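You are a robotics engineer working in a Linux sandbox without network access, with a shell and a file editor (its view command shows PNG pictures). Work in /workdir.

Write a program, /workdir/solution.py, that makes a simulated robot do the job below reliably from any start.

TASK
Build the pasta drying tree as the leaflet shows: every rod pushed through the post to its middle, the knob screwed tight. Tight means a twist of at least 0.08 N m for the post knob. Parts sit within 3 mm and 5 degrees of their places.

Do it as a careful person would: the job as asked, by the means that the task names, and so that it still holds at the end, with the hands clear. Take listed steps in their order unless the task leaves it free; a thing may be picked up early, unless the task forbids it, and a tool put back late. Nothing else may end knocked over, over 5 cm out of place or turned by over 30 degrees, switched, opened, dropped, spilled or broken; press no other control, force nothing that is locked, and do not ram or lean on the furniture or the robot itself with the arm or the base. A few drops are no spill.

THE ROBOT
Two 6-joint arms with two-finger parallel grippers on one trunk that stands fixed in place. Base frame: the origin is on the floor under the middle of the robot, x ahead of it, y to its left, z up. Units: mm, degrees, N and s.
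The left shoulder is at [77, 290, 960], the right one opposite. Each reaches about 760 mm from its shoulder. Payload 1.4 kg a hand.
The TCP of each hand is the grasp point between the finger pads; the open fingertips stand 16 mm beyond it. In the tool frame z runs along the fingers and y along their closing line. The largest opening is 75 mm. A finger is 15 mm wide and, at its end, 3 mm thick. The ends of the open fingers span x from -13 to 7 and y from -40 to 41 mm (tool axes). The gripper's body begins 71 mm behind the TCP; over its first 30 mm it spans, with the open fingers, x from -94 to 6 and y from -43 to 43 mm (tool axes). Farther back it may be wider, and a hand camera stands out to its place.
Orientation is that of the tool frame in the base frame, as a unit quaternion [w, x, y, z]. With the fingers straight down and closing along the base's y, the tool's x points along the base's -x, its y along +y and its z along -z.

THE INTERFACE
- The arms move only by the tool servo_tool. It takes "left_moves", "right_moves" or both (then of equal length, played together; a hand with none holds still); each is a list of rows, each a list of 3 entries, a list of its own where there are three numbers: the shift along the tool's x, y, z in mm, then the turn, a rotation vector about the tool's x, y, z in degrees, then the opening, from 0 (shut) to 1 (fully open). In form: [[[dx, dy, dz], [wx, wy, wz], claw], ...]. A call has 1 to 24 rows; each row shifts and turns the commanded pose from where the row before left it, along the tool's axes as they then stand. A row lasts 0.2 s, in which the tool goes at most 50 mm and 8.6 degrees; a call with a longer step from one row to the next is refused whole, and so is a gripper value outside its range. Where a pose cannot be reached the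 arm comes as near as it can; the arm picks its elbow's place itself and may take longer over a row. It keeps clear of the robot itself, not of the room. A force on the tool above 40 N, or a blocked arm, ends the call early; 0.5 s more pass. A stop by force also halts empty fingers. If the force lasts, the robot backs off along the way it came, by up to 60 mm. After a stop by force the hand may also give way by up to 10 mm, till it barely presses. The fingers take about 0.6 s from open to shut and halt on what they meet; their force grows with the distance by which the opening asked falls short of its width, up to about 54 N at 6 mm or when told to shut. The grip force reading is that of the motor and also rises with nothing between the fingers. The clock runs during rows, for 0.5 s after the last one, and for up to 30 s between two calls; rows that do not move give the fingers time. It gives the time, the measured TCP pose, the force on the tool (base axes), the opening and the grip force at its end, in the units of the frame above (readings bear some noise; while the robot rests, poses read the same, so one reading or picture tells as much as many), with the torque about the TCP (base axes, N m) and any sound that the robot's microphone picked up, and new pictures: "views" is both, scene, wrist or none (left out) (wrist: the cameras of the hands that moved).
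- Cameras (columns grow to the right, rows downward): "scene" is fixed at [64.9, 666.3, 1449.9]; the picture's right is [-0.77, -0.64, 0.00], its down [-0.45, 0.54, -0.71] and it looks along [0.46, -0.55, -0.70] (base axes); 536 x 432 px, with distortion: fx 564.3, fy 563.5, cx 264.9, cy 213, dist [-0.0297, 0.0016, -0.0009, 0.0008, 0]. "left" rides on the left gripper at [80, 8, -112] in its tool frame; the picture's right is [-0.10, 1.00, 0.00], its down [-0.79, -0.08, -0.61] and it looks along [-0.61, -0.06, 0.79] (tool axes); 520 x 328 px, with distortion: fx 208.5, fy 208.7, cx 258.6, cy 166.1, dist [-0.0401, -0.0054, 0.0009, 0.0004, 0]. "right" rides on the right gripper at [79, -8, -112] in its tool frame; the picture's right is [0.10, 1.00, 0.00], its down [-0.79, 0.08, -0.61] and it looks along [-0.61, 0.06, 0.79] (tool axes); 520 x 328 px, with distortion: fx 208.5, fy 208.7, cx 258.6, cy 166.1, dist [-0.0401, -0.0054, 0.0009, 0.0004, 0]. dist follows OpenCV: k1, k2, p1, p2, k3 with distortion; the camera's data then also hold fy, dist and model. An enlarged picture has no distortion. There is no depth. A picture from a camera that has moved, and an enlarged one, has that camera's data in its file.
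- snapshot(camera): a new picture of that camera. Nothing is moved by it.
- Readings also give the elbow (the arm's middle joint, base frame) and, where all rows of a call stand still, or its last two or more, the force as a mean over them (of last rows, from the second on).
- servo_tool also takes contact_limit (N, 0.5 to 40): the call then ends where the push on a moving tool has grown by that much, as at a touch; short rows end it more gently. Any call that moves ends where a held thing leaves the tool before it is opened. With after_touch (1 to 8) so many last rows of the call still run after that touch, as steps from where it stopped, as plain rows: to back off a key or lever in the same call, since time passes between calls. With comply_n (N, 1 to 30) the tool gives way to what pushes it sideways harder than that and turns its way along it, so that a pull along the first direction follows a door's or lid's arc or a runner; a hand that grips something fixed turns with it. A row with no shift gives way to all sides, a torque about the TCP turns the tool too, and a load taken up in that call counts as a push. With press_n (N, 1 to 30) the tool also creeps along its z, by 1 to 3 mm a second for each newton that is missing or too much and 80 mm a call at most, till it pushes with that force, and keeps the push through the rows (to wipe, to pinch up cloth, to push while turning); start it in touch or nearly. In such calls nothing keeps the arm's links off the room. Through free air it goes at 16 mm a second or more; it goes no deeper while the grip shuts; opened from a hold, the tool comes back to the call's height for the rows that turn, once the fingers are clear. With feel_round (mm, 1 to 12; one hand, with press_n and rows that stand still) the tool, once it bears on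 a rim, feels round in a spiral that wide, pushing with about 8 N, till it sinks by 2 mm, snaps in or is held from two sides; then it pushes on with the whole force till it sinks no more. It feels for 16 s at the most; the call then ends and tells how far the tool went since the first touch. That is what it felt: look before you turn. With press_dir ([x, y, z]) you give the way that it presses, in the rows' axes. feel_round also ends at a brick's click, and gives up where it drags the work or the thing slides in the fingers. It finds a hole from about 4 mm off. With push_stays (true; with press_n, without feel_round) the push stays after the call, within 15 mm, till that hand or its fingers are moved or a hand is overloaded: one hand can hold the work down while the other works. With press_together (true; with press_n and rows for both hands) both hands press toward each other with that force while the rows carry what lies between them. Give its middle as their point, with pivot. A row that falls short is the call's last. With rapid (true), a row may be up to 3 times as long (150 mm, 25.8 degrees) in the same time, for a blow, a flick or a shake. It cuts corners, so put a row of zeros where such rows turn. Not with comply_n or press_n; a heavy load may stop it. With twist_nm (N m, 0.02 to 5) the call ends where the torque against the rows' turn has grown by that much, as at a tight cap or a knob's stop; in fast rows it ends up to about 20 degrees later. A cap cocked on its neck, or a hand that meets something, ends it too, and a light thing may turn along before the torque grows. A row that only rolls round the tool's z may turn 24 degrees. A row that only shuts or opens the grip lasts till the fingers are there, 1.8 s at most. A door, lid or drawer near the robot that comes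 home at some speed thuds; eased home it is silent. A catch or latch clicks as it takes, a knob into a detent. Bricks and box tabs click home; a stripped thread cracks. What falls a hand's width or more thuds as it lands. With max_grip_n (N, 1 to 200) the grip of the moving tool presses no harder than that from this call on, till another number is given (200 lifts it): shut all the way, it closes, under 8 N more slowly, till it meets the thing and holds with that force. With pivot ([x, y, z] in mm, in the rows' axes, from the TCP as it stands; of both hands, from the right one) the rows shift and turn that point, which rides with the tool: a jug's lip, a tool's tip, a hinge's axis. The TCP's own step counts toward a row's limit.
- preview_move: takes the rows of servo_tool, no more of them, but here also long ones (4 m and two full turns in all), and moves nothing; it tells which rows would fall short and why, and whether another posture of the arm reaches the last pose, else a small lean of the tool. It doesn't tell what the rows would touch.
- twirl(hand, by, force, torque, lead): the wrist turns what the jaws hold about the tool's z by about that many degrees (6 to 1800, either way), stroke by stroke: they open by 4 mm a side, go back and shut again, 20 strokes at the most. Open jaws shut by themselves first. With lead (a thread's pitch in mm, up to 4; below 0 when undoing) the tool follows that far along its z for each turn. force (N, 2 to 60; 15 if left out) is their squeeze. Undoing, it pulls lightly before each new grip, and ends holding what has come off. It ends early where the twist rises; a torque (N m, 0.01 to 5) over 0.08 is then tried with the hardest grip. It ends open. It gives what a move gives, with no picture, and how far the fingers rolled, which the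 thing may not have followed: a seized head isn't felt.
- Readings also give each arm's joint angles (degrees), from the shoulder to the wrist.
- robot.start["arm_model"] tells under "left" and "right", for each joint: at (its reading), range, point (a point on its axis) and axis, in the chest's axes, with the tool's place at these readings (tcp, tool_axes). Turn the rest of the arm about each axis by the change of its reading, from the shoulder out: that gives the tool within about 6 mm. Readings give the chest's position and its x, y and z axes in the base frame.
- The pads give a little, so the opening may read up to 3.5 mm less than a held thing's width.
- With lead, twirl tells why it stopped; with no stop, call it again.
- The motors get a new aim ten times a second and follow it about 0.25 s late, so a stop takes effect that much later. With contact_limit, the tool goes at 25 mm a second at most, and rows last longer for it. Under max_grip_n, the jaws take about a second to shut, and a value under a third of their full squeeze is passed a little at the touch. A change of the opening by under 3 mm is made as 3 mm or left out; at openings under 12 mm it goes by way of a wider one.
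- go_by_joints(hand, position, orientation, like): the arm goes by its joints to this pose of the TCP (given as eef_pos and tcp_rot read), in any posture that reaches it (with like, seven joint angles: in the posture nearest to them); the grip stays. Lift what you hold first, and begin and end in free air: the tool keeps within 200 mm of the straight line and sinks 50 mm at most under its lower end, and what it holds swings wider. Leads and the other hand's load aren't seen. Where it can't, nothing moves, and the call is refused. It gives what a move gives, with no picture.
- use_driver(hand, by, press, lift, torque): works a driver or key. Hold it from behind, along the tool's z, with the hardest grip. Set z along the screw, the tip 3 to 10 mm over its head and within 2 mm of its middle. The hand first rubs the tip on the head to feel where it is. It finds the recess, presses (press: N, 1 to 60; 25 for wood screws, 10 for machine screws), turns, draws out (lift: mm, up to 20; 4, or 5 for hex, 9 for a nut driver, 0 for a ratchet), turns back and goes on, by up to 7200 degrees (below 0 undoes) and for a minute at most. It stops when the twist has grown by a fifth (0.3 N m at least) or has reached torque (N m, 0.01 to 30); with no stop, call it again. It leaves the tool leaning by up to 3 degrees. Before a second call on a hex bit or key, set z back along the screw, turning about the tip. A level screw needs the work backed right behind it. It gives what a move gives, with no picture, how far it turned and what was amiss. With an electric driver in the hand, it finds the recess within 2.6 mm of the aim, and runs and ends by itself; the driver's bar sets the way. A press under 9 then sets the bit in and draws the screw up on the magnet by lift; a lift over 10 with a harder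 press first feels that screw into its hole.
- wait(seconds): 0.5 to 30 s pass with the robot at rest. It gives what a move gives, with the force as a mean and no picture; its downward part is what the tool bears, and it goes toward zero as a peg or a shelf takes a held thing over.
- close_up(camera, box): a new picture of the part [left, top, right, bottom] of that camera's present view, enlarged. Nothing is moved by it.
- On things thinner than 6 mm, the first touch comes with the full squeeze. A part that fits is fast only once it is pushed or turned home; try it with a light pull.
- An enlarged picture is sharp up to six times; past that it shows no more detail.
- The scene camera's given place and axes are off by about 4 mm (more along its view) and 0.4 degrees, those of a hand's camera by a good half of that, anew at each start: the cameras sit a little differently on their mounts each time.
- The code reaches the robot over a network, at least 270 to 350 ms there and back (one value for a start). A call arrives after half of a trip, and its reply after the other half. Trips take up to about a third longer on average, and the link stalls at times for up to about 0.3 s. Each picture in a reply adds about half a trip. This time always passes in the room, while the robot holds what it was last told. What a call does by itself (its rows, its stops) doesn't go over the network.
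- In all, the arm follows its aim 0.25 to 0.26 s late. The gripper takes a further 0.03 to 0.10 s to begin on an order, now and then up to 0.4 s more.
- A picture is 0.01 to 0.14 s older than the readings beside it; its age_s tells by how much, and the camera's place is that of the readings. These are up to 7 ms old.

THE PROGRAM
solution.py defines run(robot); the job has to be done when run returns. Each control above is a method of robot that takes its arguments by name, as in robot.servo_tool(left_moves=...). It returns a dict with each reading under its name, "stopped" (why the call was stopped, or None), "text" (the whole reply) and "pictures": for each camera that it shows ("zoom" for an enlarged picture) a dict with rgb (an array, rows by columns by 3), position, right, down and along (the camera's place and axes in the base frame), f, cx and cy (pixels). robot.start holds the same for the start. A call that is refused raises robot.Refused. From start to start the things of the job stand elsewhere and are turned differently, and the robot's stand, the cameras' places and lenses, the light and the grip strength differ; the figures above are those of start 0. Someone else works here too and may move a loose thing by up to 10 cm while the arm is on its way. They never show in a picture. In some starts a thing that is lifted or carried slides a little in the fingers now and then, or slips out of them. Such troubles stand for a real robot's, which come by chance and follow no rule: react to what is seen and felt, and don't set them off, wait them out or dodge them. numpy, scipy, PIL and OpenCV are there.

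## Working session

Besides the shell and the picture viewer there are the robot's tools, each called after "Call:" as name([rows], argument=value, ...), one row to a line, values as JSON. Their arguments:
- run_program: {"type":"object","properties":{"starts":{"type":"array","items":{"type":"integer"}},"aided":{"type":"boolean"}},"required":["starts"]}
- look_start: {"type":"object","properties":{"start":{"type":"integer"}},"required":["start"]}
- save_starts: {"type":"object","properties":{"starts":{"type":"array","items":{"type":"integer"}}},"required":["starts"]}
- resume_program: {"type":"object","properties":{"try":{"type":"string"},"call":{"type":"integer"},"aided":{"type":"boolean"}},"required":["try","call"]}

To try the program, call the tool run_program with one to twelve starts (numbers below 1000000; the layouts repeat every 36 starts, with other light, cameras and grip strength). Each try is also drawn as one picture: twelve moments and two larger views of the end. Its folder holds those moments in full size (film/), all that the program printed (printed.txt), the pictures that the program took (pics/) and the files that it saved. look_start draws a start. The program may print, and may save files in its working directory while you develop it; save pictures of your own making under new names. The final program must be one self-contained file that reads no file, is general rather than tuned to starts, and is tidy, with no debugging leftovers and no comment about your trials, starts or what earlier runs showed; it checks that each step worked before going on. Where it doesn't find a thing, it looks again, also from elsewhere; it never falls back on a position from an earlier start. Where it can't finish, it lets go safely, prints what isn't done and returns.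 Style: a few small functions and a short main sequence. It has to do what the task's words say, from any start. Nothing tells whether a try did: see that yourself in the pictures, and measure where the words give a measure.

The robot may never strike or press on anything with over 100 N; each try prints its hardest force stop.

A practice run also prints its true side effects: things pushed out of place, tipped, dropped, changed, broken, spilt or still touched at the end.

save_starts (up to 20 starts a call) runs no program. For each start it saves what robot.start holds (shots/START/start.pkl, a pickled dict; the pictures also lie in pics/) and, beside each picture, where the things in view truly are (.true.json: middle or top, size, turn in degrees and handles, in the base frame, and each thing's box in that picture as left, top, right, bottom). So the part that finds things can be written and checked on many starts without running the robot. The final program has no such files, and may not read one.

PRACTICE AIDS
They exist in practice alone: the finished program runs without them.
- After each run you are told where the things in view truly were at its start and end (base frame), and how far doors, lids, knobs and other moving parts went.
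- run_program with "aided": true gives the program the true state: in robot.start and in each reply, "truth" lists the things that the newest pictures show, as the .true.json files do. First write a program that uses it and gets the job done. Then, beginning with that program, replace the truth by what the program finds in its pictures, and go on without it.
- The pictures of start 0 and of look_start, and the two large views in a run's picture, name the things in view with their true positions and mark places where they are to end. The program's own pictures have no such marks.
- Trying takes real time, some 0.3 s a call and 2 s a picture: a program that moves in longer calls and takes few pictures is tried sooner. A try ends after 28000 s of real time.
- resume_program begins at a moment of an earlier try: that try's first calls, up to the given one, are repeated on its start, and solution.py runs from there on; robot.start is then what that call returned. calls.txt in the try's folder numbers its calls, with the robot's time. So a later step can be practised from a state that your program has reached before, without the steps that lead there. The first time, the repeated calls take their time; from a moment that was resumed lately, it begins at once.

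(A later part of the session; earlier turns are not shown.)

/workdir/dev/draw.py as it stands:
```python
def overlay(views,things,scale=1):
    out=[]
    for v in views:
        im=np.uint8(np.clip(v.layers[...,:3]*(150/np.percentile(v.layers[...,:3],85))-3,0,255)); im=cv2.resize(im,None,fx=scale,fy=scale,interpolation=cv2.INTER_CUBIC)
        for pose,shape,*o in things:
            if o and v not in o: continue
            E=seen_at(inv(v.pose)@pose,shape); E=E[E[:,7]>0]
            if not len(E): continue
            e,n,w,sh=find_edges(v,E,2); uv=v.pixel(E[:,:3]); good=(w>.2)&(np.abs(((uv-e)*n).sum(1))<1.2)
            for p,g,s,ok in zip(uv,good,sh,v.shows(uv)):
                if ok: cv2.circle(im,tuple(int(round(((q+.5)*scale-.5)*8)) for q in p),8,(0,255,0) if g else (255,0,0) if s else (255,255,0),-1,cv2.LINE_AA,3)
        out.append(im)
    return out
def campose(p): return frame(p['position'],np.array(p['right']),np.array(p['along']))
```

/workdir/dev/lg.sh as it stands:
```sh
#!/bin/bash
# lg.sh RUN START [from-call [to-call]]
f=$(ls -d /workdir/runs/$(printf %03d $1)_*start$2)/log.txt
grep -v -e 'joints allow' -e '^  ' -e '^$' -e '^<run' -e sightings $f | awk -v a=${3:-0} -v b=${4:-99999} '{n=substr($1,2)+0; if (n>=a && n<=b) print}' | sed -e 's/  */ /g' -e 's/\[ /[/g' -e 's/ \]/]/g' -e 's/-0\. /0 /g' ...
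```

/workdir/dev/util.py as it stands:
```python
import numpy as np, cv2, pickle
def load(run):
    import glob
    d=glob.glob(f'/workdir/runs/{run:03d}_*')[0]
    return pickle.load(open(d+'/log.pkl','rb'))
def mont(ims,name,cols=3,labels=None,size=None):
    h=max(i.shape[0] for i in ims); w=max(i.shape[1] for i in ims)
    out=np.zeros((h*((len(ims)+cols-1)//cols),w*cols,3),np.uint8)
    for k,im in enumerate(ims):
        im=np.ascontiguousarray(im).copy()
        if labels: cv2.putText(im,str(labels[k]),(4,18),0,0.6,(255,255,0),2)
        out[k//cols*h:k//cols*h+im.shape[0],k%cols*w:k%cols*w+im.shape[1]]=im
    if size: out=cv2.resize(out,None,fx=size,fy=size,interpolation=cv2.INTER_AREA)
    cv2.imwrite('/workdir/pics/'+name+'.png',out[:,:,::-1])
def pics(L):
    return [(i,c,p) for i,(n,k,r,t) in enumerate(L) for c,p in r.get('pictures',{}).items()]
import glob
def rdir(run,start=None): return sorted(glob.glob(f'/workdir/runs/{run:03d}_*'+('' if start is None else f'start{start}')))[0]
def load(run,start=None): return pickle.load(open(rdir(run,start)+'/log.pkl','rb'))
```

```bash
cd /workdir; ls; ls dev; bash dev/lg.sh 49 121 900 960 | cut -c1-220
```

```text
dev
old
pics
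runs
shots
solution.py
src
start0
survey.py
b1.py
b2.py
b3.py
b4.py
b5.py
b6.py
base0.py
bench.py
build.py
c1.py
cal.py
cal5.pkl
d1.py
draw.py
dry.py
e1.py
e10.py
e11.py
e12.py
e13.py
e14.py
e15.py
e16.py
e17.py
e18.py
e19.py
e2.py
e20.py
e3.py
e4.py
e5.py
e6.py
e7.py
e8.py
e9.py
ed.py
f1.py
f2.py
f3.py
g1.py
g2.py
g3.py
g4.py
g5.py
h1.py
h2.py
h3.py
h4.py
h5.py
h6.py
h7.py
h8.py
h9.py
harness.py
jumps.py
kin.py
kn.py
lg.sh
lib.py
meas.py
mk.sh
offs.py
offs2.py
p1.py
pk.py
plot.py
rod1.py
see.py
srch.py
t1.py
t10.py
t11.py
t12.py
t13.py
t14.py
t15.py
t16.py
t17.py
t18.py
t19.py
t2.py
t20.py
t21.py
t22.py
t23.py
t24.py
t25.py
t26.py
t27.py
t3.py
t4.py
t5.py
t6.py
t7.py
t8.py
t9.py
util.py
vis0.py
x1.py
x2.py
[900] obs left [0 0 0 0 0 0] rod [-0.2 -0.1 -0.4 0.4 -0.2 0.3] 69/80 [45]
[900] rod true [474 341 814] y0 t0 err [3 0 2]
[914] obs left [-0.2 -2.5 0.7 0 0 0.1] right [-0.5 -0.5 -1.3 -0.1 1.2 0.1] post [1 1.6 0 0 0 -0.8] rod [3.9 -0.6 -0.1 0.9 0.1 0.5] 63/89 50/141 170/248 128/177 [116, 119, 57, 122, 53, 187, 91, 185, 187, 187, 185, 185, 18
[914] post true [411 7 916] y-158 t0 err [5 -1 0] | rod true [362 -89 1043] y-92 t71 err [5 -1 -1]
[914] joint [-48.1 6.5 59.7 -2.3 0.4 0.5] [0.8 -2 -0.5]
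[916] by readings [-1.7 -3.6 -8.4 -2.8 1 0.1]
[917] by readings [-0.1 -0.8 -8 -2.7 1.1 -0.2]
[918] by readings [-1 -0.7 -3.1 -3 1.1 0.1]
[921] obs left [0 -0.6 0.1 0 0 0.1] right [0 0 0 0 0 0] post [-0.1 -0.2 0 0 0 6.2] rod [0.4 0.1 -0.2 -0.2 -0.3 -0.1] 25/41 84/138 112/120 88/102 [135]
[921] post true [411 7 916] y-158 t0 err [5 -1 0] | rod true [405 -154 1036] y-92 t71 err [5 0 -1]
[921] joint [-2.5 0.6 -2.5 -1 7.2 0] [0.3 -3 0]
[922] by readings [0.7 -0.8 -2.7 -3.2 1 -0.1]
[923] by readings [-1.4 0 -1.1 -2.8 1.1 0.1]
[924] by readings [-1.2 0.2 -4.3 -2.6 0.9 -0.2]
[927] obs left [0 0.2 0.1 0 0 0] right [0 0 0 0 0 0] post [0.1 0 0 0 0 9.2] rod [0 0 0.2 0 -0.3 0] 22/40 86/139 112/116 72/84 [127]
[927] post true [411 7 916] y-158 t0 err [5 -1 0] | rod true [423 -156 1035] y-86 t71 err [4 0 -2]
[927] joint [-4 1.3 -4.1 0.5 9.8 0] [0.7 -3 0.1]
[928] by readings [0.7 0.6 -7.1 -2.6 0.9 -0.1]
[929] by readings [0.4 0.6 -3.2 -3 1 0.2]
[932] obs left [-0.3 -0.5 0.3 -0.1 0 0] right [0 0 0 0 0 0] post [-16 12.2 0 0 0 0] rod [0.1 0 0.1 0 -0.1 0] 10/29 84/138 1/123 42/57 [107, 98, 61, 57, 99, 62, 55, 97, 107, 98, 96, 99, 106, 66, 127, 51]
[932] TROUBLE the post is not where it was fit_rod:2081 thread_rod:1981 line_up:1734 see:1717 observe:2459 observe:1352
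[935] candidates pair of feet 2 [(37, 415, 10), (36, 415, 11), (36, 415, 11), (35, 419, 18)]
[935] look closely pair of feet [415.6 10.8 764.7 -4 -1.2 23.6] 0.37
[948] said ['the left wrist leant on something, up to 18 N', 'stopped in row 24 (left hand): the held thing left the tool; the commanded pose is now the measured one']
[951] said ['the left forearm leant on something, up to 6 N']
[954] said ['the left forearm leant on something, up to 8 N']
[957] said ['the left wrist leant on something, up to 37 N', 'hardest press of base, trunk or arm so far: 37 N']
[960] said ['the left wrist leant on something, up to 19 N', 'hardest press of base, trunk or arm so far: 37 N']
```

```bash
cd /workdir; ls runs | tail -15; ls runs/049_start121 | grep -v "^ck" | head -20; ls runs/049_start121 | grep -E "o09[2-5]"; sed -n 925,962p runs/049_start121/calls.txt | cut -c1-200; cat dev/lib.py | head -80
```

```text
046_start48
047_start85
048_start73
049_start108
049_start110
049_start112
049_start113
049_start115
049_start118
049_start119
049_start121
049_start122
049_start123
049_start125
049_start127
calls.txt
film
film.png
log.txt
o0085_obs.jpg
o0087_obs.jpg
o0094_obs.jpg
o0098_obs.jpg
o0102_obs.jpg
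o0106_obs.jpg
o0108_obs.jpg
o0112_obs.jpg
o0116_obs.jpg
o0120_obs.jpg
o0127_obs.jpg
o0129_obs.jpg
o0134_obs.jpg
o0145_obs.jpg
o0150_obs.jpg
o0154_obs.jpg
o0921_obs.jpg
o0927_obs.jpg
o0932_obs.jpg
925 1556.5 s snapshot
926 1557.0 s snapshot
927 1557.6 s close_up
928 1560.8 s servo_tool
929 1563.8 s servo_tool
930 1564.1 s snapshot
931 1564.7 s snapshot
932 1565.2 s close_up
933 1571.2 s servo_tool
934 1571.6 s snapshot
935 1572.1 s snapshot
936 1582.0 s preview_move
937 1587.7 s servo_tool
938 1588.1 s preview_move
939 1590.8 s servo_tool
940 1591.9 s go_by_joints
941 1593.8 s preview_move
942 1599.4 s servo_tool
943 1599.8 s preview_move
944 1601.7 s servo_tool
945 1602.8 s go_by_joints
946 1603.2 s snapshot
947 1605.5 s preview_move
948 1611.8 s servo_tool
949 1612.9 s go_by_joints
950 1613.3 s preview_move
951 1616.0 s servo_tool
952 1617.2 s go_by_joints
953 1617.6 s preview_move
954 1621.8 s servo_tool
955 1623.0 s go_by_joints
956 1623.4 s preview_move
957 1625.7 s servo_tool
958 1626.9 s go_by_joints
959 1628.4 s preview_move
960 1632.6 s servo_tool
961 1633.8 s go_by_joints
962 1637.1 s preview_move
import glob,pickle,json,os,sys; sys.path.insert(0,'/workdir/dev')
from util import *
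for f in sorted(glob.glob('/workdir/'+os.environ.get('SRC','src')+'/m*.py'))+['/workdir/dev/draw.py','/workdir/dev/harness.py']: exec(compile(open(f).read(),f,'exec'))
def log(*a): print('[%d]'%SPY.n,*a)
def record(*a): pass
def start_truth(s):
    T={}
    for c in ['scene','left','right']:
        for t in json.load(open(f'/workdir/shots/{s}/pics/000_{c}.true.json'))['things']: T[(t['name'],tuple(t['centre']))]=t
    return list(T.values())
def true_board(s):
    T=start_truth(s); b=[t for t in T if t['name']=='dowel board'][0]
    ys=np.array([t['centre'][:2] for t in T if t['name']=='drying rod']); return shift(*b['centre'][:2],752)@turn(Z,-np.degrees(np.polyfit(ys[:,1],ys[:,0],1)[0]))
class Still:
    Refused=type('Refused',(Exception,),{})
    def __init__(s,start): s.start=start
def records(run,start=None):
    f=open(rdir(run,start)+'/rec.pkl','rb'); out=[]
    while True:
        try: out.append(pickle.load(f))
        except EOFError: return out
class Tape:
    """offline access to the observations of a run"""
    def __init__(s,run,start=None):
        s.dir=rdir(run,start); R=records(run,start); s.calls={r[1]:r[2:] for r in R if r[0]=='call'}
        s.obs={r[1]:r[2:] for r in R if r[0]=='observe'}
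        s.files=sorted((f for f in glob.glob(s.dir+'/pics/*.png') if not os.path.basename(f).startswith('000_')),key=lambda f:int(os.path.basename(f).split('_')[0]))
        os.makedirs('/tmp/off',exist_ok=True); os.chdir('/tmp/off')
        s.cell=Cell(Spy(Still([r for r in R if r[0]=='start'][0][1])))
    def picture(s,i):
        p=json.load(open(s.files[i][:-3]+'json')); p['rgb']=cv2.imread(s.files[i])[:,:,::-1].copy(); return p
    def at(s,n):
        state,V,parts,guesses,SPY.truth=s.obs[n]; SPY.n=n; c=s.cell; unsnap(c,copy.deepcopy(state)); views=[]
        for i,name,pose,q,zoom in V:
            a=getattr(c,name); p=s.picture(i)
            if zoom<1.01: p.update(fy=a.lens.first.focal[1],dist=a.lens.first.dist)
            v=View(p,pose,a.lens.balance,zoom); v.arm,v.q_read,v.index=a,q,i; views.append(v)
        return c,views,[every(c)[k] for k in parts],[{every(c)[k]:T for k,T in g.items()} for g in guesses]
def snapshots(t,ck,first=0,last=10**6):
    """wide views of a Tape between two calls, posed by the calibration in a checkpoint"""
    n,_,state,_=pickle.load(open(t.dir+'/ck_%s.pkl'%ck,'rb')); c=t.cell; unsnap(c,state); views=[]; i=0; reply=None; SPY.n=n
    for k in sorted(t.calls):
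        name,args,r=t.calls[k]
        if 'left_eef_pos' in r: reply=r
        if name in('snapshot','close_up'):
            if name=='snapshot' and first<=k<=last and args['camera']!='scene':
                a=getattr(c,args['camera']); a.take_reading(reply); p=t.picture(i); p.update(fy=a.lens.first.focal[1],dist=a.lens.first.dist)
                v=View(p,a.camera_at(a.q_read),a.lens.balance,1); v.arm,v.q_read,v.index=a,a.q_read,i; views.append(v)
            i+=1
    return c,views
```

```bash
cd /workdir; cat src/m7*.py
```

```text
# ---------------------------------------------------------------- the feet and the post

CROSS_GRASPS = FOOT["grasps"][:4]       # those from which the hand's camera sees the notch
POST_GRASPS = POST["grasps"][:90]       # those from which it sees the tenon


def choose_site(cell):
    """Picks the place for the lower foot to which the feet and the post are easiest to bring."""
    def way_to(part, grasps, place):
        return prospect(cell, part, uses_of(cell, part, grasps, goals_over(cell, part, place)))

    def ease(site):
        with supposing(cross, None):
            merits = [way_to(lower, lower.grasps, site)]
        with supposing(lower, site):
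            merits.append(way_to(cross, CROSS_GRASPS, site @ turn(Z, 90)))
            with supposing(cross, site @ turn(Z, 90)):
                merit = way_to(post, post_grasps, lifted(site, 12))
        ease.last = merit, merits #dev
        return merit + np.minimum(merits, 15).sum() / 3 - abs(site[1, 3]) / 25

    lower, cross, post, (x, y) = cell.lower, cell.cross, cell.post, cell.board[:2, 3]
    sites = [shift(np.clip(400, x - 70, x - 5), np.clip(left, y - 30, y + 140), BOARD_Z + 12) @ turn(Z, yaw)
             for left, yaw in grid((0, 45), range(-84, 90, 12))]
    with supposing(cell.knob, None):
        with supposing(lower, None), supposing(cross, None):
            post_grasps = pickable(cell, post, POST_GRASPS, cell.arms)
        cell.site = max(sites, key=ease)
        log('site', untwist(cell.site), ease(cell.site), np.round(ease.last[0]), np.round(ease.last[1])) #dev


def lay_lower_foot(cell):
    lower, site = cell.lower, cell.site
    if gap(carried(cell.knob.pose, cell.knob.balls), round_the_tree(cell)) < 8:
        set_aside(cell, cell.knob, round_the_tree(cell))
    if gap(carried(cell.cross.pose, cell.cross.balls), carried(site, lower.balls)) < 16:
        set_aside(cell, cell.cross, carried(site, lower.balls))
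    for _ in range(3):
        astray = [untwist(inv(pose) @ lower.pose) * [1, 1, 1, 1, 1, 2] for pose in alike(cell, lower, site)]
        if not lower.on and norm(astray, axis=1).min() < 18:
            return
        put_down(cell, lower, fetch(cell, lower, lower.grasps, goals_over(cell, lower, site))[0])
    raise Trouble("the lower foot does not stay in its place")


def mount_cross_foot(cell):
    lay_lower_foot(cell)
    cell.feet.put(slot_in(cell, cell.cross, CROSS_GRASPS, cell.lower, turn(Z, 90), -12, 24, play=12))
    cell.parts[:2] = [cell.feet]


def stand_post(cell):
    cell.post.put(slot_in(cell, cell.post, POST_GRASPS, cell.feet, shift(0, 0, 12) @ turn(Z, 90), -TENON, TENON))
    cell.feet.put(cell.feet.pose, cell.post)


# ---------------------------------------------------------------- turning the tree

PITCH = 42      # of a hand at the top of the post


def on_axis(cell, height, azimuth):
    return hand_pose(apply(cell.post.pose, [0, 0, height]), azimuth, PITCH)


def see_tree(cell, views, *more, turns=()):
    """Measures the post together with its top rods, which show how it is turned."""
    post, rods = cell.post, sorted((rod for rod in cell.rods if rod.on is cell.post), key=lambda rod: rod.lies[2, 3])
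    before = post.pose
    observe(cell, views, post, *rods[-2:], *more, guesses=[{post: before @ turn(Z, a)} for a in turns])
    return wrap(heading(post.pose[:3, 0]) - heading(before[:3, 0]))


def reach_top(cell, height, sweeps, opening):
    """Puts open fingers round the top of the tree; gives the arm, its azimuth and how far it can swing from there."""
    def merit(arm, azimuth, sweep):
        poses = [backed(on_axis(cell, height, azimuth + a), d) for a, d in grid((0, sweep, sweep / 2), (0, CLEAR))]
        return cell.merit(arm, poses, cell.things(cell.post, cell.knob), opening)

    options = [(merit(*option), *option) for option in itertools.product(cell.arms, range(-100, 101, 5), sweeps)]
    worth, arm, azimuth, sweep = max(options, key=lambda option: (min(option[0], 6), abs(option[3]), option[0]))
    log('reach_top', arm.name, azimuth, sweep, round(worth, 1)) #dev
    if worth < 0:
        raise Trouble("the top of the post is out of reach")
    cell.park(arm.partner)
    arm.opening = opening
    cell.travel(arm, backed(on_axis(cell, height, azimuth), CLEAR))
    see_tree(cell, [arm.look()])
    arm.glide(on_axis(cell, height, azimuth), step=6)
    arm.settle(on_axis(cell, height, azimuth), 1.5)
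    return arm, azimuth, sweep


def turn_tree(cell, angle):
    post = cell.post
    while abs(angle) > 1:
        arm, azimuth, sweep = reach_top(cell, POST_TOP - 9, [angle, angle / 2, angle / 3], post.opening)
        arm.set_fingers(0, max_grip_n=30)
        arm.glide(on_axis(cell, POST_TOP - 9, azimuth + sweep), step=12)
        post.lies, angle = post.lies @ turn(Z, sweep), angle - sweep
        arm.set_fingers(post.opening)
        arm.glide(backed(arm.tool, CLEAR))
        see_tree(cell, [arm.look()], turns=-np.sign(sweep) * np.array([6, 12]))


# ---------------------------------------------------------------- the rods

LEAN = 3        # how far the post gives way in its socket
DROOP = 1.5     # how far a rod can tip in its hole
THREADED = 36   # how deep a rod goes before it is gripped anew
ROD_GRASPS = ROD["grasps"][:4]


def leaned(pose, way, angle):
    """The post tipped over the rim of its shoulder and, past its play there, over the ends of the feet."""
    rim, toe = (frame(pose[:3, 3], way, Z) @ shift(*edge) for edge in ((POST_R, 0, 0), (90, 0, -24)))
    return toe @ turn(Y, max(0, angle - LEAN)) @ inv(toe) @ rim @ turn(Y, min(angle, LEAN)) @ inv(rim) @ pose


def yielding(post, upright, way):
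    """Guesses at where the post is when it is pushed that way."""
    poses = [leaned(upright, way, angle) for angle in np.arange(0, 11, LEAN / 2)]
    return [{post: pose} for pose in poses + [shift(slid * way) @ poses[2] for slid in (9, 18, 27)]]


@contextlib.contextmanager
def pushing(post):
    """Lets the post count as free to tip for a while; gives its upright pose."""
    upright, post.pushed = post.pose, True
    try:
        yield upright
    finally:
        post.lies, post.pushed = frame([*post.pose[:2, 3], upright[2, 3]], post.pose[:3, 0], Z), False


def set_upright(arm, post, upright):
    """Takes the post back by the rod that the hand holds."""
    tipped, post.lies = post.lies, upright
    arm.glide(upright @ inv(tipped) @ arm.wanted, step=2)


def rod_goals(bore):
    first = THREADED - POST_R - ROD_END
    return [[bore @ turn(X, end) @ shift(0, 0, z) @ turn(Z, roll) for z in (first, first - 65, first - 130)]
            for end, roll in grid((0, 180), (-70, -60, -50, -40, 40, 50, 60, 70))]


def choose_rod(cell, hole):
    """A rod, and the turn of the tree, that suit this hole."""
    def urgency(rod):       # the growing tree will overhang the rods near it
        return 10 * ramp(-norm((rod.pose - standing)[:2, 3]), -260, -170)

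    post, standing = cell.post, cell.post.lies
    rods = [arm.holds for arm in cell.arms if arm.holds in cell.rods]
    loose = sorted((rod for rod in cell.rods if rod.on is None), key=lambda rod: (
        not pickable(cell, rod, ROD_GRASPS, cell.arms), norm((rod.pose - standing)[:2, 3])))
    rods = rods or [rod for rod in loose if rod.strayed and pickable(cell, rod, rod.grasps, cell.arms)]
    rods = rods or [rod for side in (1, -1) for rod in [r for r in loose if side * (r.pose - standing)[1, 3] > 0][:2]]
    options = []
    for angle in [0] if rods[0].on else sorted(range(-84, 91, 6), key=abs):
        post.lies = standing @ turn(Z, angle)
        uses = uses_of(cell, rods[0], ROD_GRASPS, rod_goals(post.pose @ hole))
        options += [(prospect(cell, rod, uses) + urgency(rod) - 5 * (angle != 0) - abs(angle) / 12, angle, rod)
                    for rod in rods]
    post.lies = standing
    log('choose', [(round(o[0]), o[1]) for o in options if o[0] > -20]) #dev
    return max(options, key=lambda option: option[0])[1:]


def watch_hole(cell, arm, grasp, threaded):
    """Takes the other hand's camera to where it sees a threaded rod beside the post."""
    way, sight = level(threaded[:3, 2]), (threaded @ grasp)[:3, 2]
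    beyond = level(sight - (sight @ way) * way)
    watch(cell, arm, [backed(threaded, z) @ grasp for z in (0, 65, 130)], ROD["opening"],
          apply(threaded, [0, 0, ROD_END - THREADED - 8]), [.8 * Z + .6 * beyond + k * way for k in (-.2, .3)],
          carried(threaded, chain([0, 0, -200], [0, 0, 285], 12)))


def thread_rod(cell, hole):
    """Brings a rod so far into the hole that it stays there."""
    post = cell.post
    for _ in range(3):      # the tree may lag behind the hand that turns it
        angle, rod = choose_rod(cell, hole)
        turn_tree(cell, angle)
        if not angle or uses_of(cell, rod, ROD_GRASPS, rod_goals(post.pose @ hole)):
            break
    goal = fetch(cell, rod, ROD_GRASPS, rod_goals(post.pose @ hole))
    joint = Joint(cell, rod, shift(0, 0, ROD_END), post, goal, THREADED)
    arm, way = joint.arm, level(goal[0][:3, 2])
    dip = turn(joint.mouth[:3, :3].T @ np.cross(Z, way), LEAN)
    cell.travel(arm, backed(joint.tool_at(-22, dip), CLEAR))
    arm.glide(backed(joint.tool_at(30, dip), CLEAR))
    watch_hole(cell, arm, inv(rod.lies), goal[0])
    joint.see()
    arm.way_out = joint.tool_at(-22, dip)
    arm.glide(backed(joint.tool_at(-22, dip), CLEAR), arm.way_out)
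    joint.line_up(3, .8, dip)
    with pushing(post) as upright:
        arm.glide(shift(way * (8 - joint.error[2])) @ arm.wanted, step=2)
        joint.see(yielding(post, upright, way)[:4])
        for least, depth in ((1.2, 12), (5, THREADED), (5, THREADED)):
            if least < joint.error[2] < depth - 6:
                post.lies = leaned(upright, way, LEAN)
                with contextlib.suppress(Trouble):
                    arm.glide(joint.tool_at(depth), step=2)
                    joint.see(yielding(post, upright, way))
        if joint.error[2] < 15:
            raise Trouble("the rod does not go into its hole")
        rod.last_hold = arm, inv(rod.lies)
        with contextlib.suppress(Trouble):
            set_upright(arm, post, upright)
    joint.let_go()
    return rod


class Slide:
    """A rod in its hole, the hand that moves it, and the other hand's camera beside them."""

    def __init__(self, cell, rod, hole):
        self.cell, self.rod, self.post = cell, rod, cell.post
        self.arm, self.first_grasp = rod.last_hold
        across, _, along, _ = self.first_grasp[:3].T
        self.grasp = frame([*-5 * unit(along[:2]), -50], across, along)
        self.bore = frame(hole[:3, 3], rod.lies[:3, 0], hole[:3, 2] * (hole[:3, 2] @ rod.lies[:3, 2]))

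    @property
    def offset(self):
        return (inv(self.post.pose @ self.bore) @ self.rod.pose)[2, 3]

    @property
    def hanging(self):
        """The rod's pose as its weight tips it."""
        bore, dip = self.post.pose @ self.bore, DROOP * np.clip(self.offset / 40, -1, 1)
        return bore @ turn(np.cross(bore[2, :3], Z), dip) @ shift(0, 0, self.offset)

    def come_back(self):
        threaded = self.post.pose @ self.bore @ shift(0, 0, THREADED - POST_R - ROD_END)
        self.arm.opening = self.rod.opening
        self.cell.park(self.arm.partner)
        self.cell.travel(self.arm, backed(self.rod.pose @ self.grasp, CLEAR))
        watch_hole(self.cell, self.arm, self.first_grasp, threaded)

    def see(self, guesses=()):
        eye, middle = self.arm.partner, (self.post.pose @ self.bore)[:3, 3]
        views = [self.arm.look(), eye.look(), eye.look(round_about(middle, 50))]
        doubt = observe(self.cell, views, self.post, self.rod, guesses=guesses)[-1, 2]
        log('   offset', round(self.offset, 1), '+- %.2f' % doubt, 'lean', round(np.degrees(self.post.pose[:3, 2] @ level(self.rod.pose[:3, 2])), 1), true_offset(self.rod, self.post)) #dev
        return doubt

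    def stroke(self, upright, held, length):
        """Moves the hand along the rod and tips it as the post gives way; tells whether the rod slid freely."""
        arm, post, height = self.arm, self.post, self.bore[2, 3]
        way = np.sign(length) * level(self.rod.pose[:3, 2])
        lean = min(LEAN, np.degrees((post.pose - upright)[:3, 2] @ way))
        give = min(abs(length), np.radians(LEAN - lean) * height)
        given = leaned(upright, way, lean + np.degrees(give / height))
        tool = given @ self.bore @ shift(0, 0, self.offset) @ held
        tool = shift(way * (give - (tool - arm.wanted)[:3, 3] @ way)) @ tool
        along = np.sign(length) * (given @ self.bore)[:3, 2]
        post.lies = given
        arm.glide(tool, shift(along * (abs(length) - give)) @ tool, step=4)
        self.see(yielding(post, upright, way))
        return ((post.pose - leaned(upright, way, LEAN)) @ self.bore)[:3, 3] @ way < 7

    def push(self):
        """Grips the rod lightly, brings it toward its middle and lets go; sets the tree back if it was taken along."""
        arm, rod, post = self.arm, self.rod, self.post
        arm.glide(self.hanging @ self.grasp, step=10)
        self.see()
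        arm.settle(self.hanging @ self.grasp, 1)
        arm.set_fingers(0, max_grip_n=6)
        held, sign = inv(self.hanging) @ arm.wanted, -np.sign(self.offset)
        rod.put(self.hanging, arm)
        with pushing(post) as upright:
            try:
                check_grip(arm)
                for _ in range(14):
                    left = -sign * self.offset
                    if left > 1 and not self.stroke(upright, held, sign * min(40, max(.7 * left, left - 10))):
                        log('   bound') #dev
                        return set_upright(arm, post, upright)
            finally:
                rod.put(post.pose @ self.bore @ shift(0, 0, self.offset), post)
                arm.set_fingers(rod.opening)

    def centre(self):
        for k in range(8):
            doubt = self.see([{self.rod: self.rod.lies @ shift(0, 0, d)} for d in range(-56, 57, 8) if d])
            if abs(self.offset) + doubt < 1.6 + .1 * k:
                return self.arm.glide(backed(self.arm.tool, CLEAR))
            self.push()
        raise Trouble("the rod is not at its middle")


def fit_rod(cell, hole):
    threaded = [rod for rod in cell.rods if rod.on is cell.post and abs((rod.lies - hole)[2, 3]) < 10]
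    slide = Slide(cell, threaded[0] if threaded else thread_rod(cell, hole), hole)
    if threaded:
        slide.come_back()
    slide.centre()


def stray(rod):
    """How far a rod in the post lies off its middle."""
    return rod.lies[:2, 3] @ rod.lies[:2, 2]


def sight_rods(cell, azimuth):
    """Measures the whole tree from two sides; gives how far each rod is off its middle, and the worst doubt."""
    post, views = cell.post, []
    crown = carried(post.pose, np.array([[0, 0, 200, 105]]))
    for eye in cell.arms:
        way = turn(Z, azimuth * eye.side)[:3, 0] + .4 * Z
        watch(cell, eye.partner, [], 0, crown[0, :3], [way], crown)
        views += [eye.look()] + [eye.look(round_about(apply(post.pose, [0, 0, z]), 45)) for z in (160, 240)]
    doubts = observe(cell, views, post, *cell.rods)[1:, 2]
    for rod in itertools.compress(cell.rods, doubts > .35):
        observe(cell, views, post, rod, guesses=[{rod: backed(rod.lies, d)} for d in (-24, -16, -8, 8, 16, 24)])
    for rod, doubt in zip(cell.rods, doubts): log('   rod at', round(rod.lies[2, 3]), 'stray', round(stray(rod), 1), '+- %.2f' % doubt, true_offset(rod, post)) #dev
    return np.array([stray(rod) for rod in cell.rods]), doubts.max()


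def crept_rods(cell, limit):
    """The rods that are more than so far off their middles; a finding has to be borne out from other sides."""
    rounds = []
    for azimuth in (135, 112, 158):
        strays, doubt = sight_rods(cell, azimuth)
        rounds.append(strays)
        if doubt < .35 and np.abs(strays).max() < limit and len(rounds) == 1:
            break
        if len(rounds) == 2 and np.ptp(rounds, axis=0).max() < 1:
            break
    for rod, measured in zip(cell.rods, np.median(rounds, 0)):
        rod.lies = backed(rod.lies, stray(rod) - measured)
    return [rod for rod in cell.rods if abs(stray(rod)) > limit]


def end_grasp(cell, rod):
    """The best plan for taking a rod in the post by one of its ends."""
    plans, obstacles = [], cell.things(rod)
    for end, pitch, roll, spin in grid((1, -1), range(0, 121, 15), (0, 180), (0, -25, 25, -50, 50)):
        from_above = hand_pose(apply(rod.pose, [0, 0, 126 * end]), heading(-end * rod.pose[:3, 2]), pitch, roll)
        grasp = turn(Z, spin) @ inv(rod.pose) @ from_above
        for arm in cell.arms:
            merit = cell.merit(arm, [backed(rod.pose @ grasp, d) for d in (0, CLEAR)], obstacles, rod.opening)
            plans.append(Plan(merit * (1 - abs(spin) / 80), arm, grasp))
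    return best_of(plan for plan in plans if plan.merit > 0)


def trim_rod(cell, rod):
    """Moves a rod that has crept back to its middle; turns the tree first where no hand reaches its ends."""
    def serves(angle):
        with supposing(post, post.pose @ turn(Z, angle)):
            return end_grasp(cell, rod).merit > 3

    post, error = cell.post, stray(rod)
    turn_tree(cell, next(filter(serves, sorted(range(-80, 81, 20), key=abs)), 0))
    plan = end_grasp(cell, rod)
    if plan.merit <= 0:
        raise Trouble("the rod's ends are out of reach")
    arm = plan.arm
    log('trim', round(rod.lies[2, 3]), round(error, 1), arm.name, round(plan.merit, 1), untwist(rod.pose @ plan.grasp)) #dev
    cell.park(arm.partner)
    arm.opening = rod.opening
    cell.travel(arm, backed(rod.pose @ plan.grasp, CLEAR))
    for distance in (24, 0):
        observe(cell, [arm.look()], post, rod)
        arm.glide(backed(rod.pose @ plan.grasp, distance), step=6)
    arm.settle(rod.pose @ plan.grasp, 1)
    arm.set_fingers(0, max_grip_n=6)
    move, start = shift((np.sign(error) / 2 - error) * rod.pose[:3, 2]), arm.tool
    arm.glide(move @ arm.wanted, step=1)
    arm.settle(move @ start, .7)
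    log('   moved', (arm.tool - start)[:3, 3] @ rod.pose[:3, :3]) #dev
    rod.lies = backed(rod.lies, stray(rod))
    arm.set_fingers(rod.opening)
    arm.glide(backed(arm.tool, CLEAR))


def true_rods(cell, limit):
    """Sees to it that no rod is more than so far off its middle."""
    for _ in range(4):
        crept = crept_rods(cell, limit)
        if not crept:
            return
        for rod in crept:
            trim_rod(cell, rod)
    raise Trouble("the rods do not stay at their middles")


# ---------------------------------------------------------------- the knob

STUD = 12       # how far it stands out of the post


def set_knob(cell):
    knob, post = cell.knob, cell.post
    top = shift(apply(post.pose, [0, 0, POST_TOP]))
    goals = [[top @ shift(0, 0, z) @ turn(Z, azimuth + a) for z, a in ((0, 0), (STUD + 24, 0), (5, -40))]
             for azimuth in range(-60, 91, 10)]
    goal = fetch(cell, knob, knob.grasps[:1], goals)
    goal[0] = post.pose @ shift(0, 0, POST_TOP) @ turn(Z, heading((inv(post.pose) @ goal[0])[:3, 0]))
    joint = Joint(cell, knob, turn(X, 180), post, goal, STUD)
    arm = joint.arm
    cell.travel(arm, joint.tool_at(-22))
    joint.station_eye([level((turn(Z, a) @ arm.tool)[:3, 2]) for a in (70, -70)])
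    joint.see()
    joint.line_up(2, .7)
    for drop in (8 - joint.error[2], 4, 4):
        if joint.error[2] < 4.5:
            arm.glide(lifted(arm.wanted, -drop), step=2)
            joint.see()
    if joint.error[2] < 3:
        raise Trouble("the knob missed the stud")
    arm.press = knob.lies[:3, 3], -1.5 * Z
    with contextlib.suppress(Trouble):
        arm.glide(joint.tool_at(joint.error[2] + 1, turn(Z, 40)), step=20)
    arm.press = None
    joint.let_go()
    arm.glide(backed(arm.tool, CLEAR))


class Swing:
    """A hand that swings to and fro round the knob. Looks keep it on the axis, for rocking the post shifts the rods."""

    def __init__(self, cell):
        self.cell, self.knob, height = cell, cell.knob, cell.knob.lies[2, 3] + 24
        self.arm, azimuth, self.sweep = reach_top(cell, height, (-75, -60, -45, -30), self.knob.opening)
        self.ends = [self.arm.ik(on_axis(cell, height, azimuth + a)) for a in (0, self.sweep)]
        self.errors = [np.inf, np.inf]

    def go(self, share, press=0):
        self.arm.press = np.zeros(3), -press * Z
        self.arm.glide(between(*map(self.arm.fk, self.ends), share), step=24)
        self.arm.press = None

    def mend(self, end):
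        """Corrects the end at which the open hand stands; tells how far the tree has turned."""
        arm, knob = self.arm, self.knob
        views = [arm.look(), arm.look(round_about(knob.pose[:3, 3], 45))]
        angle = see_tree(self.cell, views, knob, turns=range(end * self.sweep, 0, 15))
        error = apply(knob.pose, [0, 0, 24 - .5 * end]) - arm.tool[:3, 3]
        self.errors[end] = norm(error)
        self.ends[end] = arm.ik(shift(error * (1 if norm(error) > 2.5 else .5)) @ arm.fk(self.ends[end]))
        log('   knob', end, round(knob.lies[2, 3] - POST_TOP, 2), 'error', error, 'tree turned', round(angle, 1)) #dev
        return angle

    def grip(self):
        """Swings with open fingers until both ends are true, then grips the knob."""
        for k in range(8):
            self.arm.confirm()
            self.go(0)
            self.mend(0)
            if max(self.errors) < 2 + .3 * k:
                return self.arm.set_fingers(0, max_grip_n=25)
            self.go(1)
            self.mend(1)
        raise Trouble("the hand does not stay on the knob")

    def let_go(self):
        """Opens the fingers at the end of a stroke; tells how far the tree was taken along."""
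        self.arm.set_fingers(self.knob.width + 13)
        return self.mend(1)

    def leave(self):
        self.arm.set_fingers(self.knob.opening)
        self.arm.glide(backed(self.arm.tool, CLEAR))


def knob_gap(cell):
    return cell.knob.lies[2, 3] - POST_TOP


def run_knob_down(cell):
    """Screws the knob on until it is all but down."""
    if cell.knob.on is not cell.post:
        set_knob(cell)
    swing = Swing(cell)
    for _ in range(int(360 * (knob_gap(cell) + 1) / -swing.sweep)):
        swing.grip()
        swing.go(1)
        if swing.let_go() < -7 or knob_gap(cell) < 1.7:
            return swing.leave()
    raise Trouble("the knob does not go down")


def tighten_knob(cell):
    """Turns the knob until it drags the whole tree round, even while the hand bears down on it."""
    swing, press = Swing(cell), 0
    for _ in range(int(360 * (knob_gap(cell) + 1.5) / -swing.sweep)):
        swing.grip()
        for share in np.linspace(0, 1, swing.sweep // -15 + 1)[1:]:
            swing.go(share, press)
            if see_tree(cell, [swing.arm.look()], turns=(-8, -16)) < -7:
                log('   dragged', press) #dev
                if press and knob_gap(cell) < 2.5:
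                    return swing.leave()
                press = 5
        swing.let_go()
    raise Trouble("the knob does not get tight")


# ---------------------------------------------------------------- the job

STEPS = [("find the parts", survey), ("choose the site", choose_site), ("lay the lower foot", lay_lower_foot),
         ("mount the cross foot", mount_cross_foot), ("stand the post", stand_post),
         *[(f"fit rod {k + 1}", functools.partial(fit_rod, hole=hole)) for k, hole in enumerate(HOLES)],
         ("centre the rods", functools.partial(true_rods, limit=1.9)), ("screw the knob on", run_knob_down),
         ("centre the rods again", functools.partial(true_rods, limit=1.7)), ("tighten the knob", tighten_knob),
         ("check the rods", functools.partial(true_rods, limit=2.3))]


def back_off(cell, arm):
    """Takes a hand out of where it may touch something, and notes if it has lost its load."""
    arm.press = None
    if arm.holds and not gripping(arm):
        arm.holds.put(None)
    if arm.holds:
        if arm.way_out is not None:
            arm.glide(arm.way_out, step=4)
        return
    if arm.opening == 0:
        arm.set_fingers(min(FULL_OPEN, arm.width + 19))
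    if cell.clearance(arm, arm.q, cell.things())[0] < 15:
        arm.glide(backed(arm.tool, CLEAR), step=8)


def find_tree(cell, views):
    """Finds the tree anew by its feet."""
    feet, post = cell.feet, cell.post
    before, stands = feet.pose, inv(feet.lies)
    find(cell, [feet], views)
    angle = wrap(heading(feet.pose[:3, 0]) - heading(before[:3, 0]), 90)
    standing = shift((feet.pose - before)[:3, 3] * [1, 1, 0]) @ before @ turn(Z, angle)
    post.put(standing @ stands)
    feet.put(standing, post)


def recover(cell, trouble):
    """Takes both hands out of harm's way, and looks for whatever has gone astray."""
    for arm in cell.arms:
        with contextlib.suppress(*cell.troubles):
            back_off(cell, arm)
    if cell.site is None:
        return
    views = [arm.look() for arm in cell.arms]
    if isinstance(trouble, Missing):
        part = trouble.part
        if cell.feet.on is part:
            find_tree(cell, views)
        elif part.on is None:
            part.put(None)
        elif isinstance(part.on, Arm) and not ill_held(part):
            see_swung(cell, part)
        elif part.misses > 1 and isinstance(part.on, Part):
            find(cell, [part], views)
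    find(cell, [part for part in cell.parts if part.lies is None], views)
    for foot in (cell.lower, cell.cross):
        if not foot.on and abs(foot.pose[2, 1]) > .85:
            tip_over(cell, foot)


def attempt(cell, step):
    """Tries a step several times, and tells whether it worked."""
    troubles = []
    while len(troubles) < 16 and sum(isinstance(trouble, Lost) for trouble in troubles) < 6:
        try:
            if troubles:
                recover(cell, troubles[-1])
            step(cell)
            return True
        except cell.troubles as trouble:
            troubles.append(trouble)
            print(trouble)
            log('TROUBLE', trouble, where()) #dev
    return False


def withdraw(cell):
    """Lays down whatever is still held and takes the hands clear."""
    for arm in 2 * cell.arms:
        with contextlib.suppress(*cell.troubles):
            back_off(cell, arm)
            if arm.holds:
                set_aside(cell, arm.holds, NOTHING)
            cell.park(arm)


def run(robot):
    cell = Cell(robot)
    steps = list(STEPS)
    while steps and attempt(cell, steps[0][1]):
        steps.pop(0)
    withdraw(cell)
    print("Not done: " + ", ".join(name for name, _ in steps) if steps else "The tree is built.")
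```

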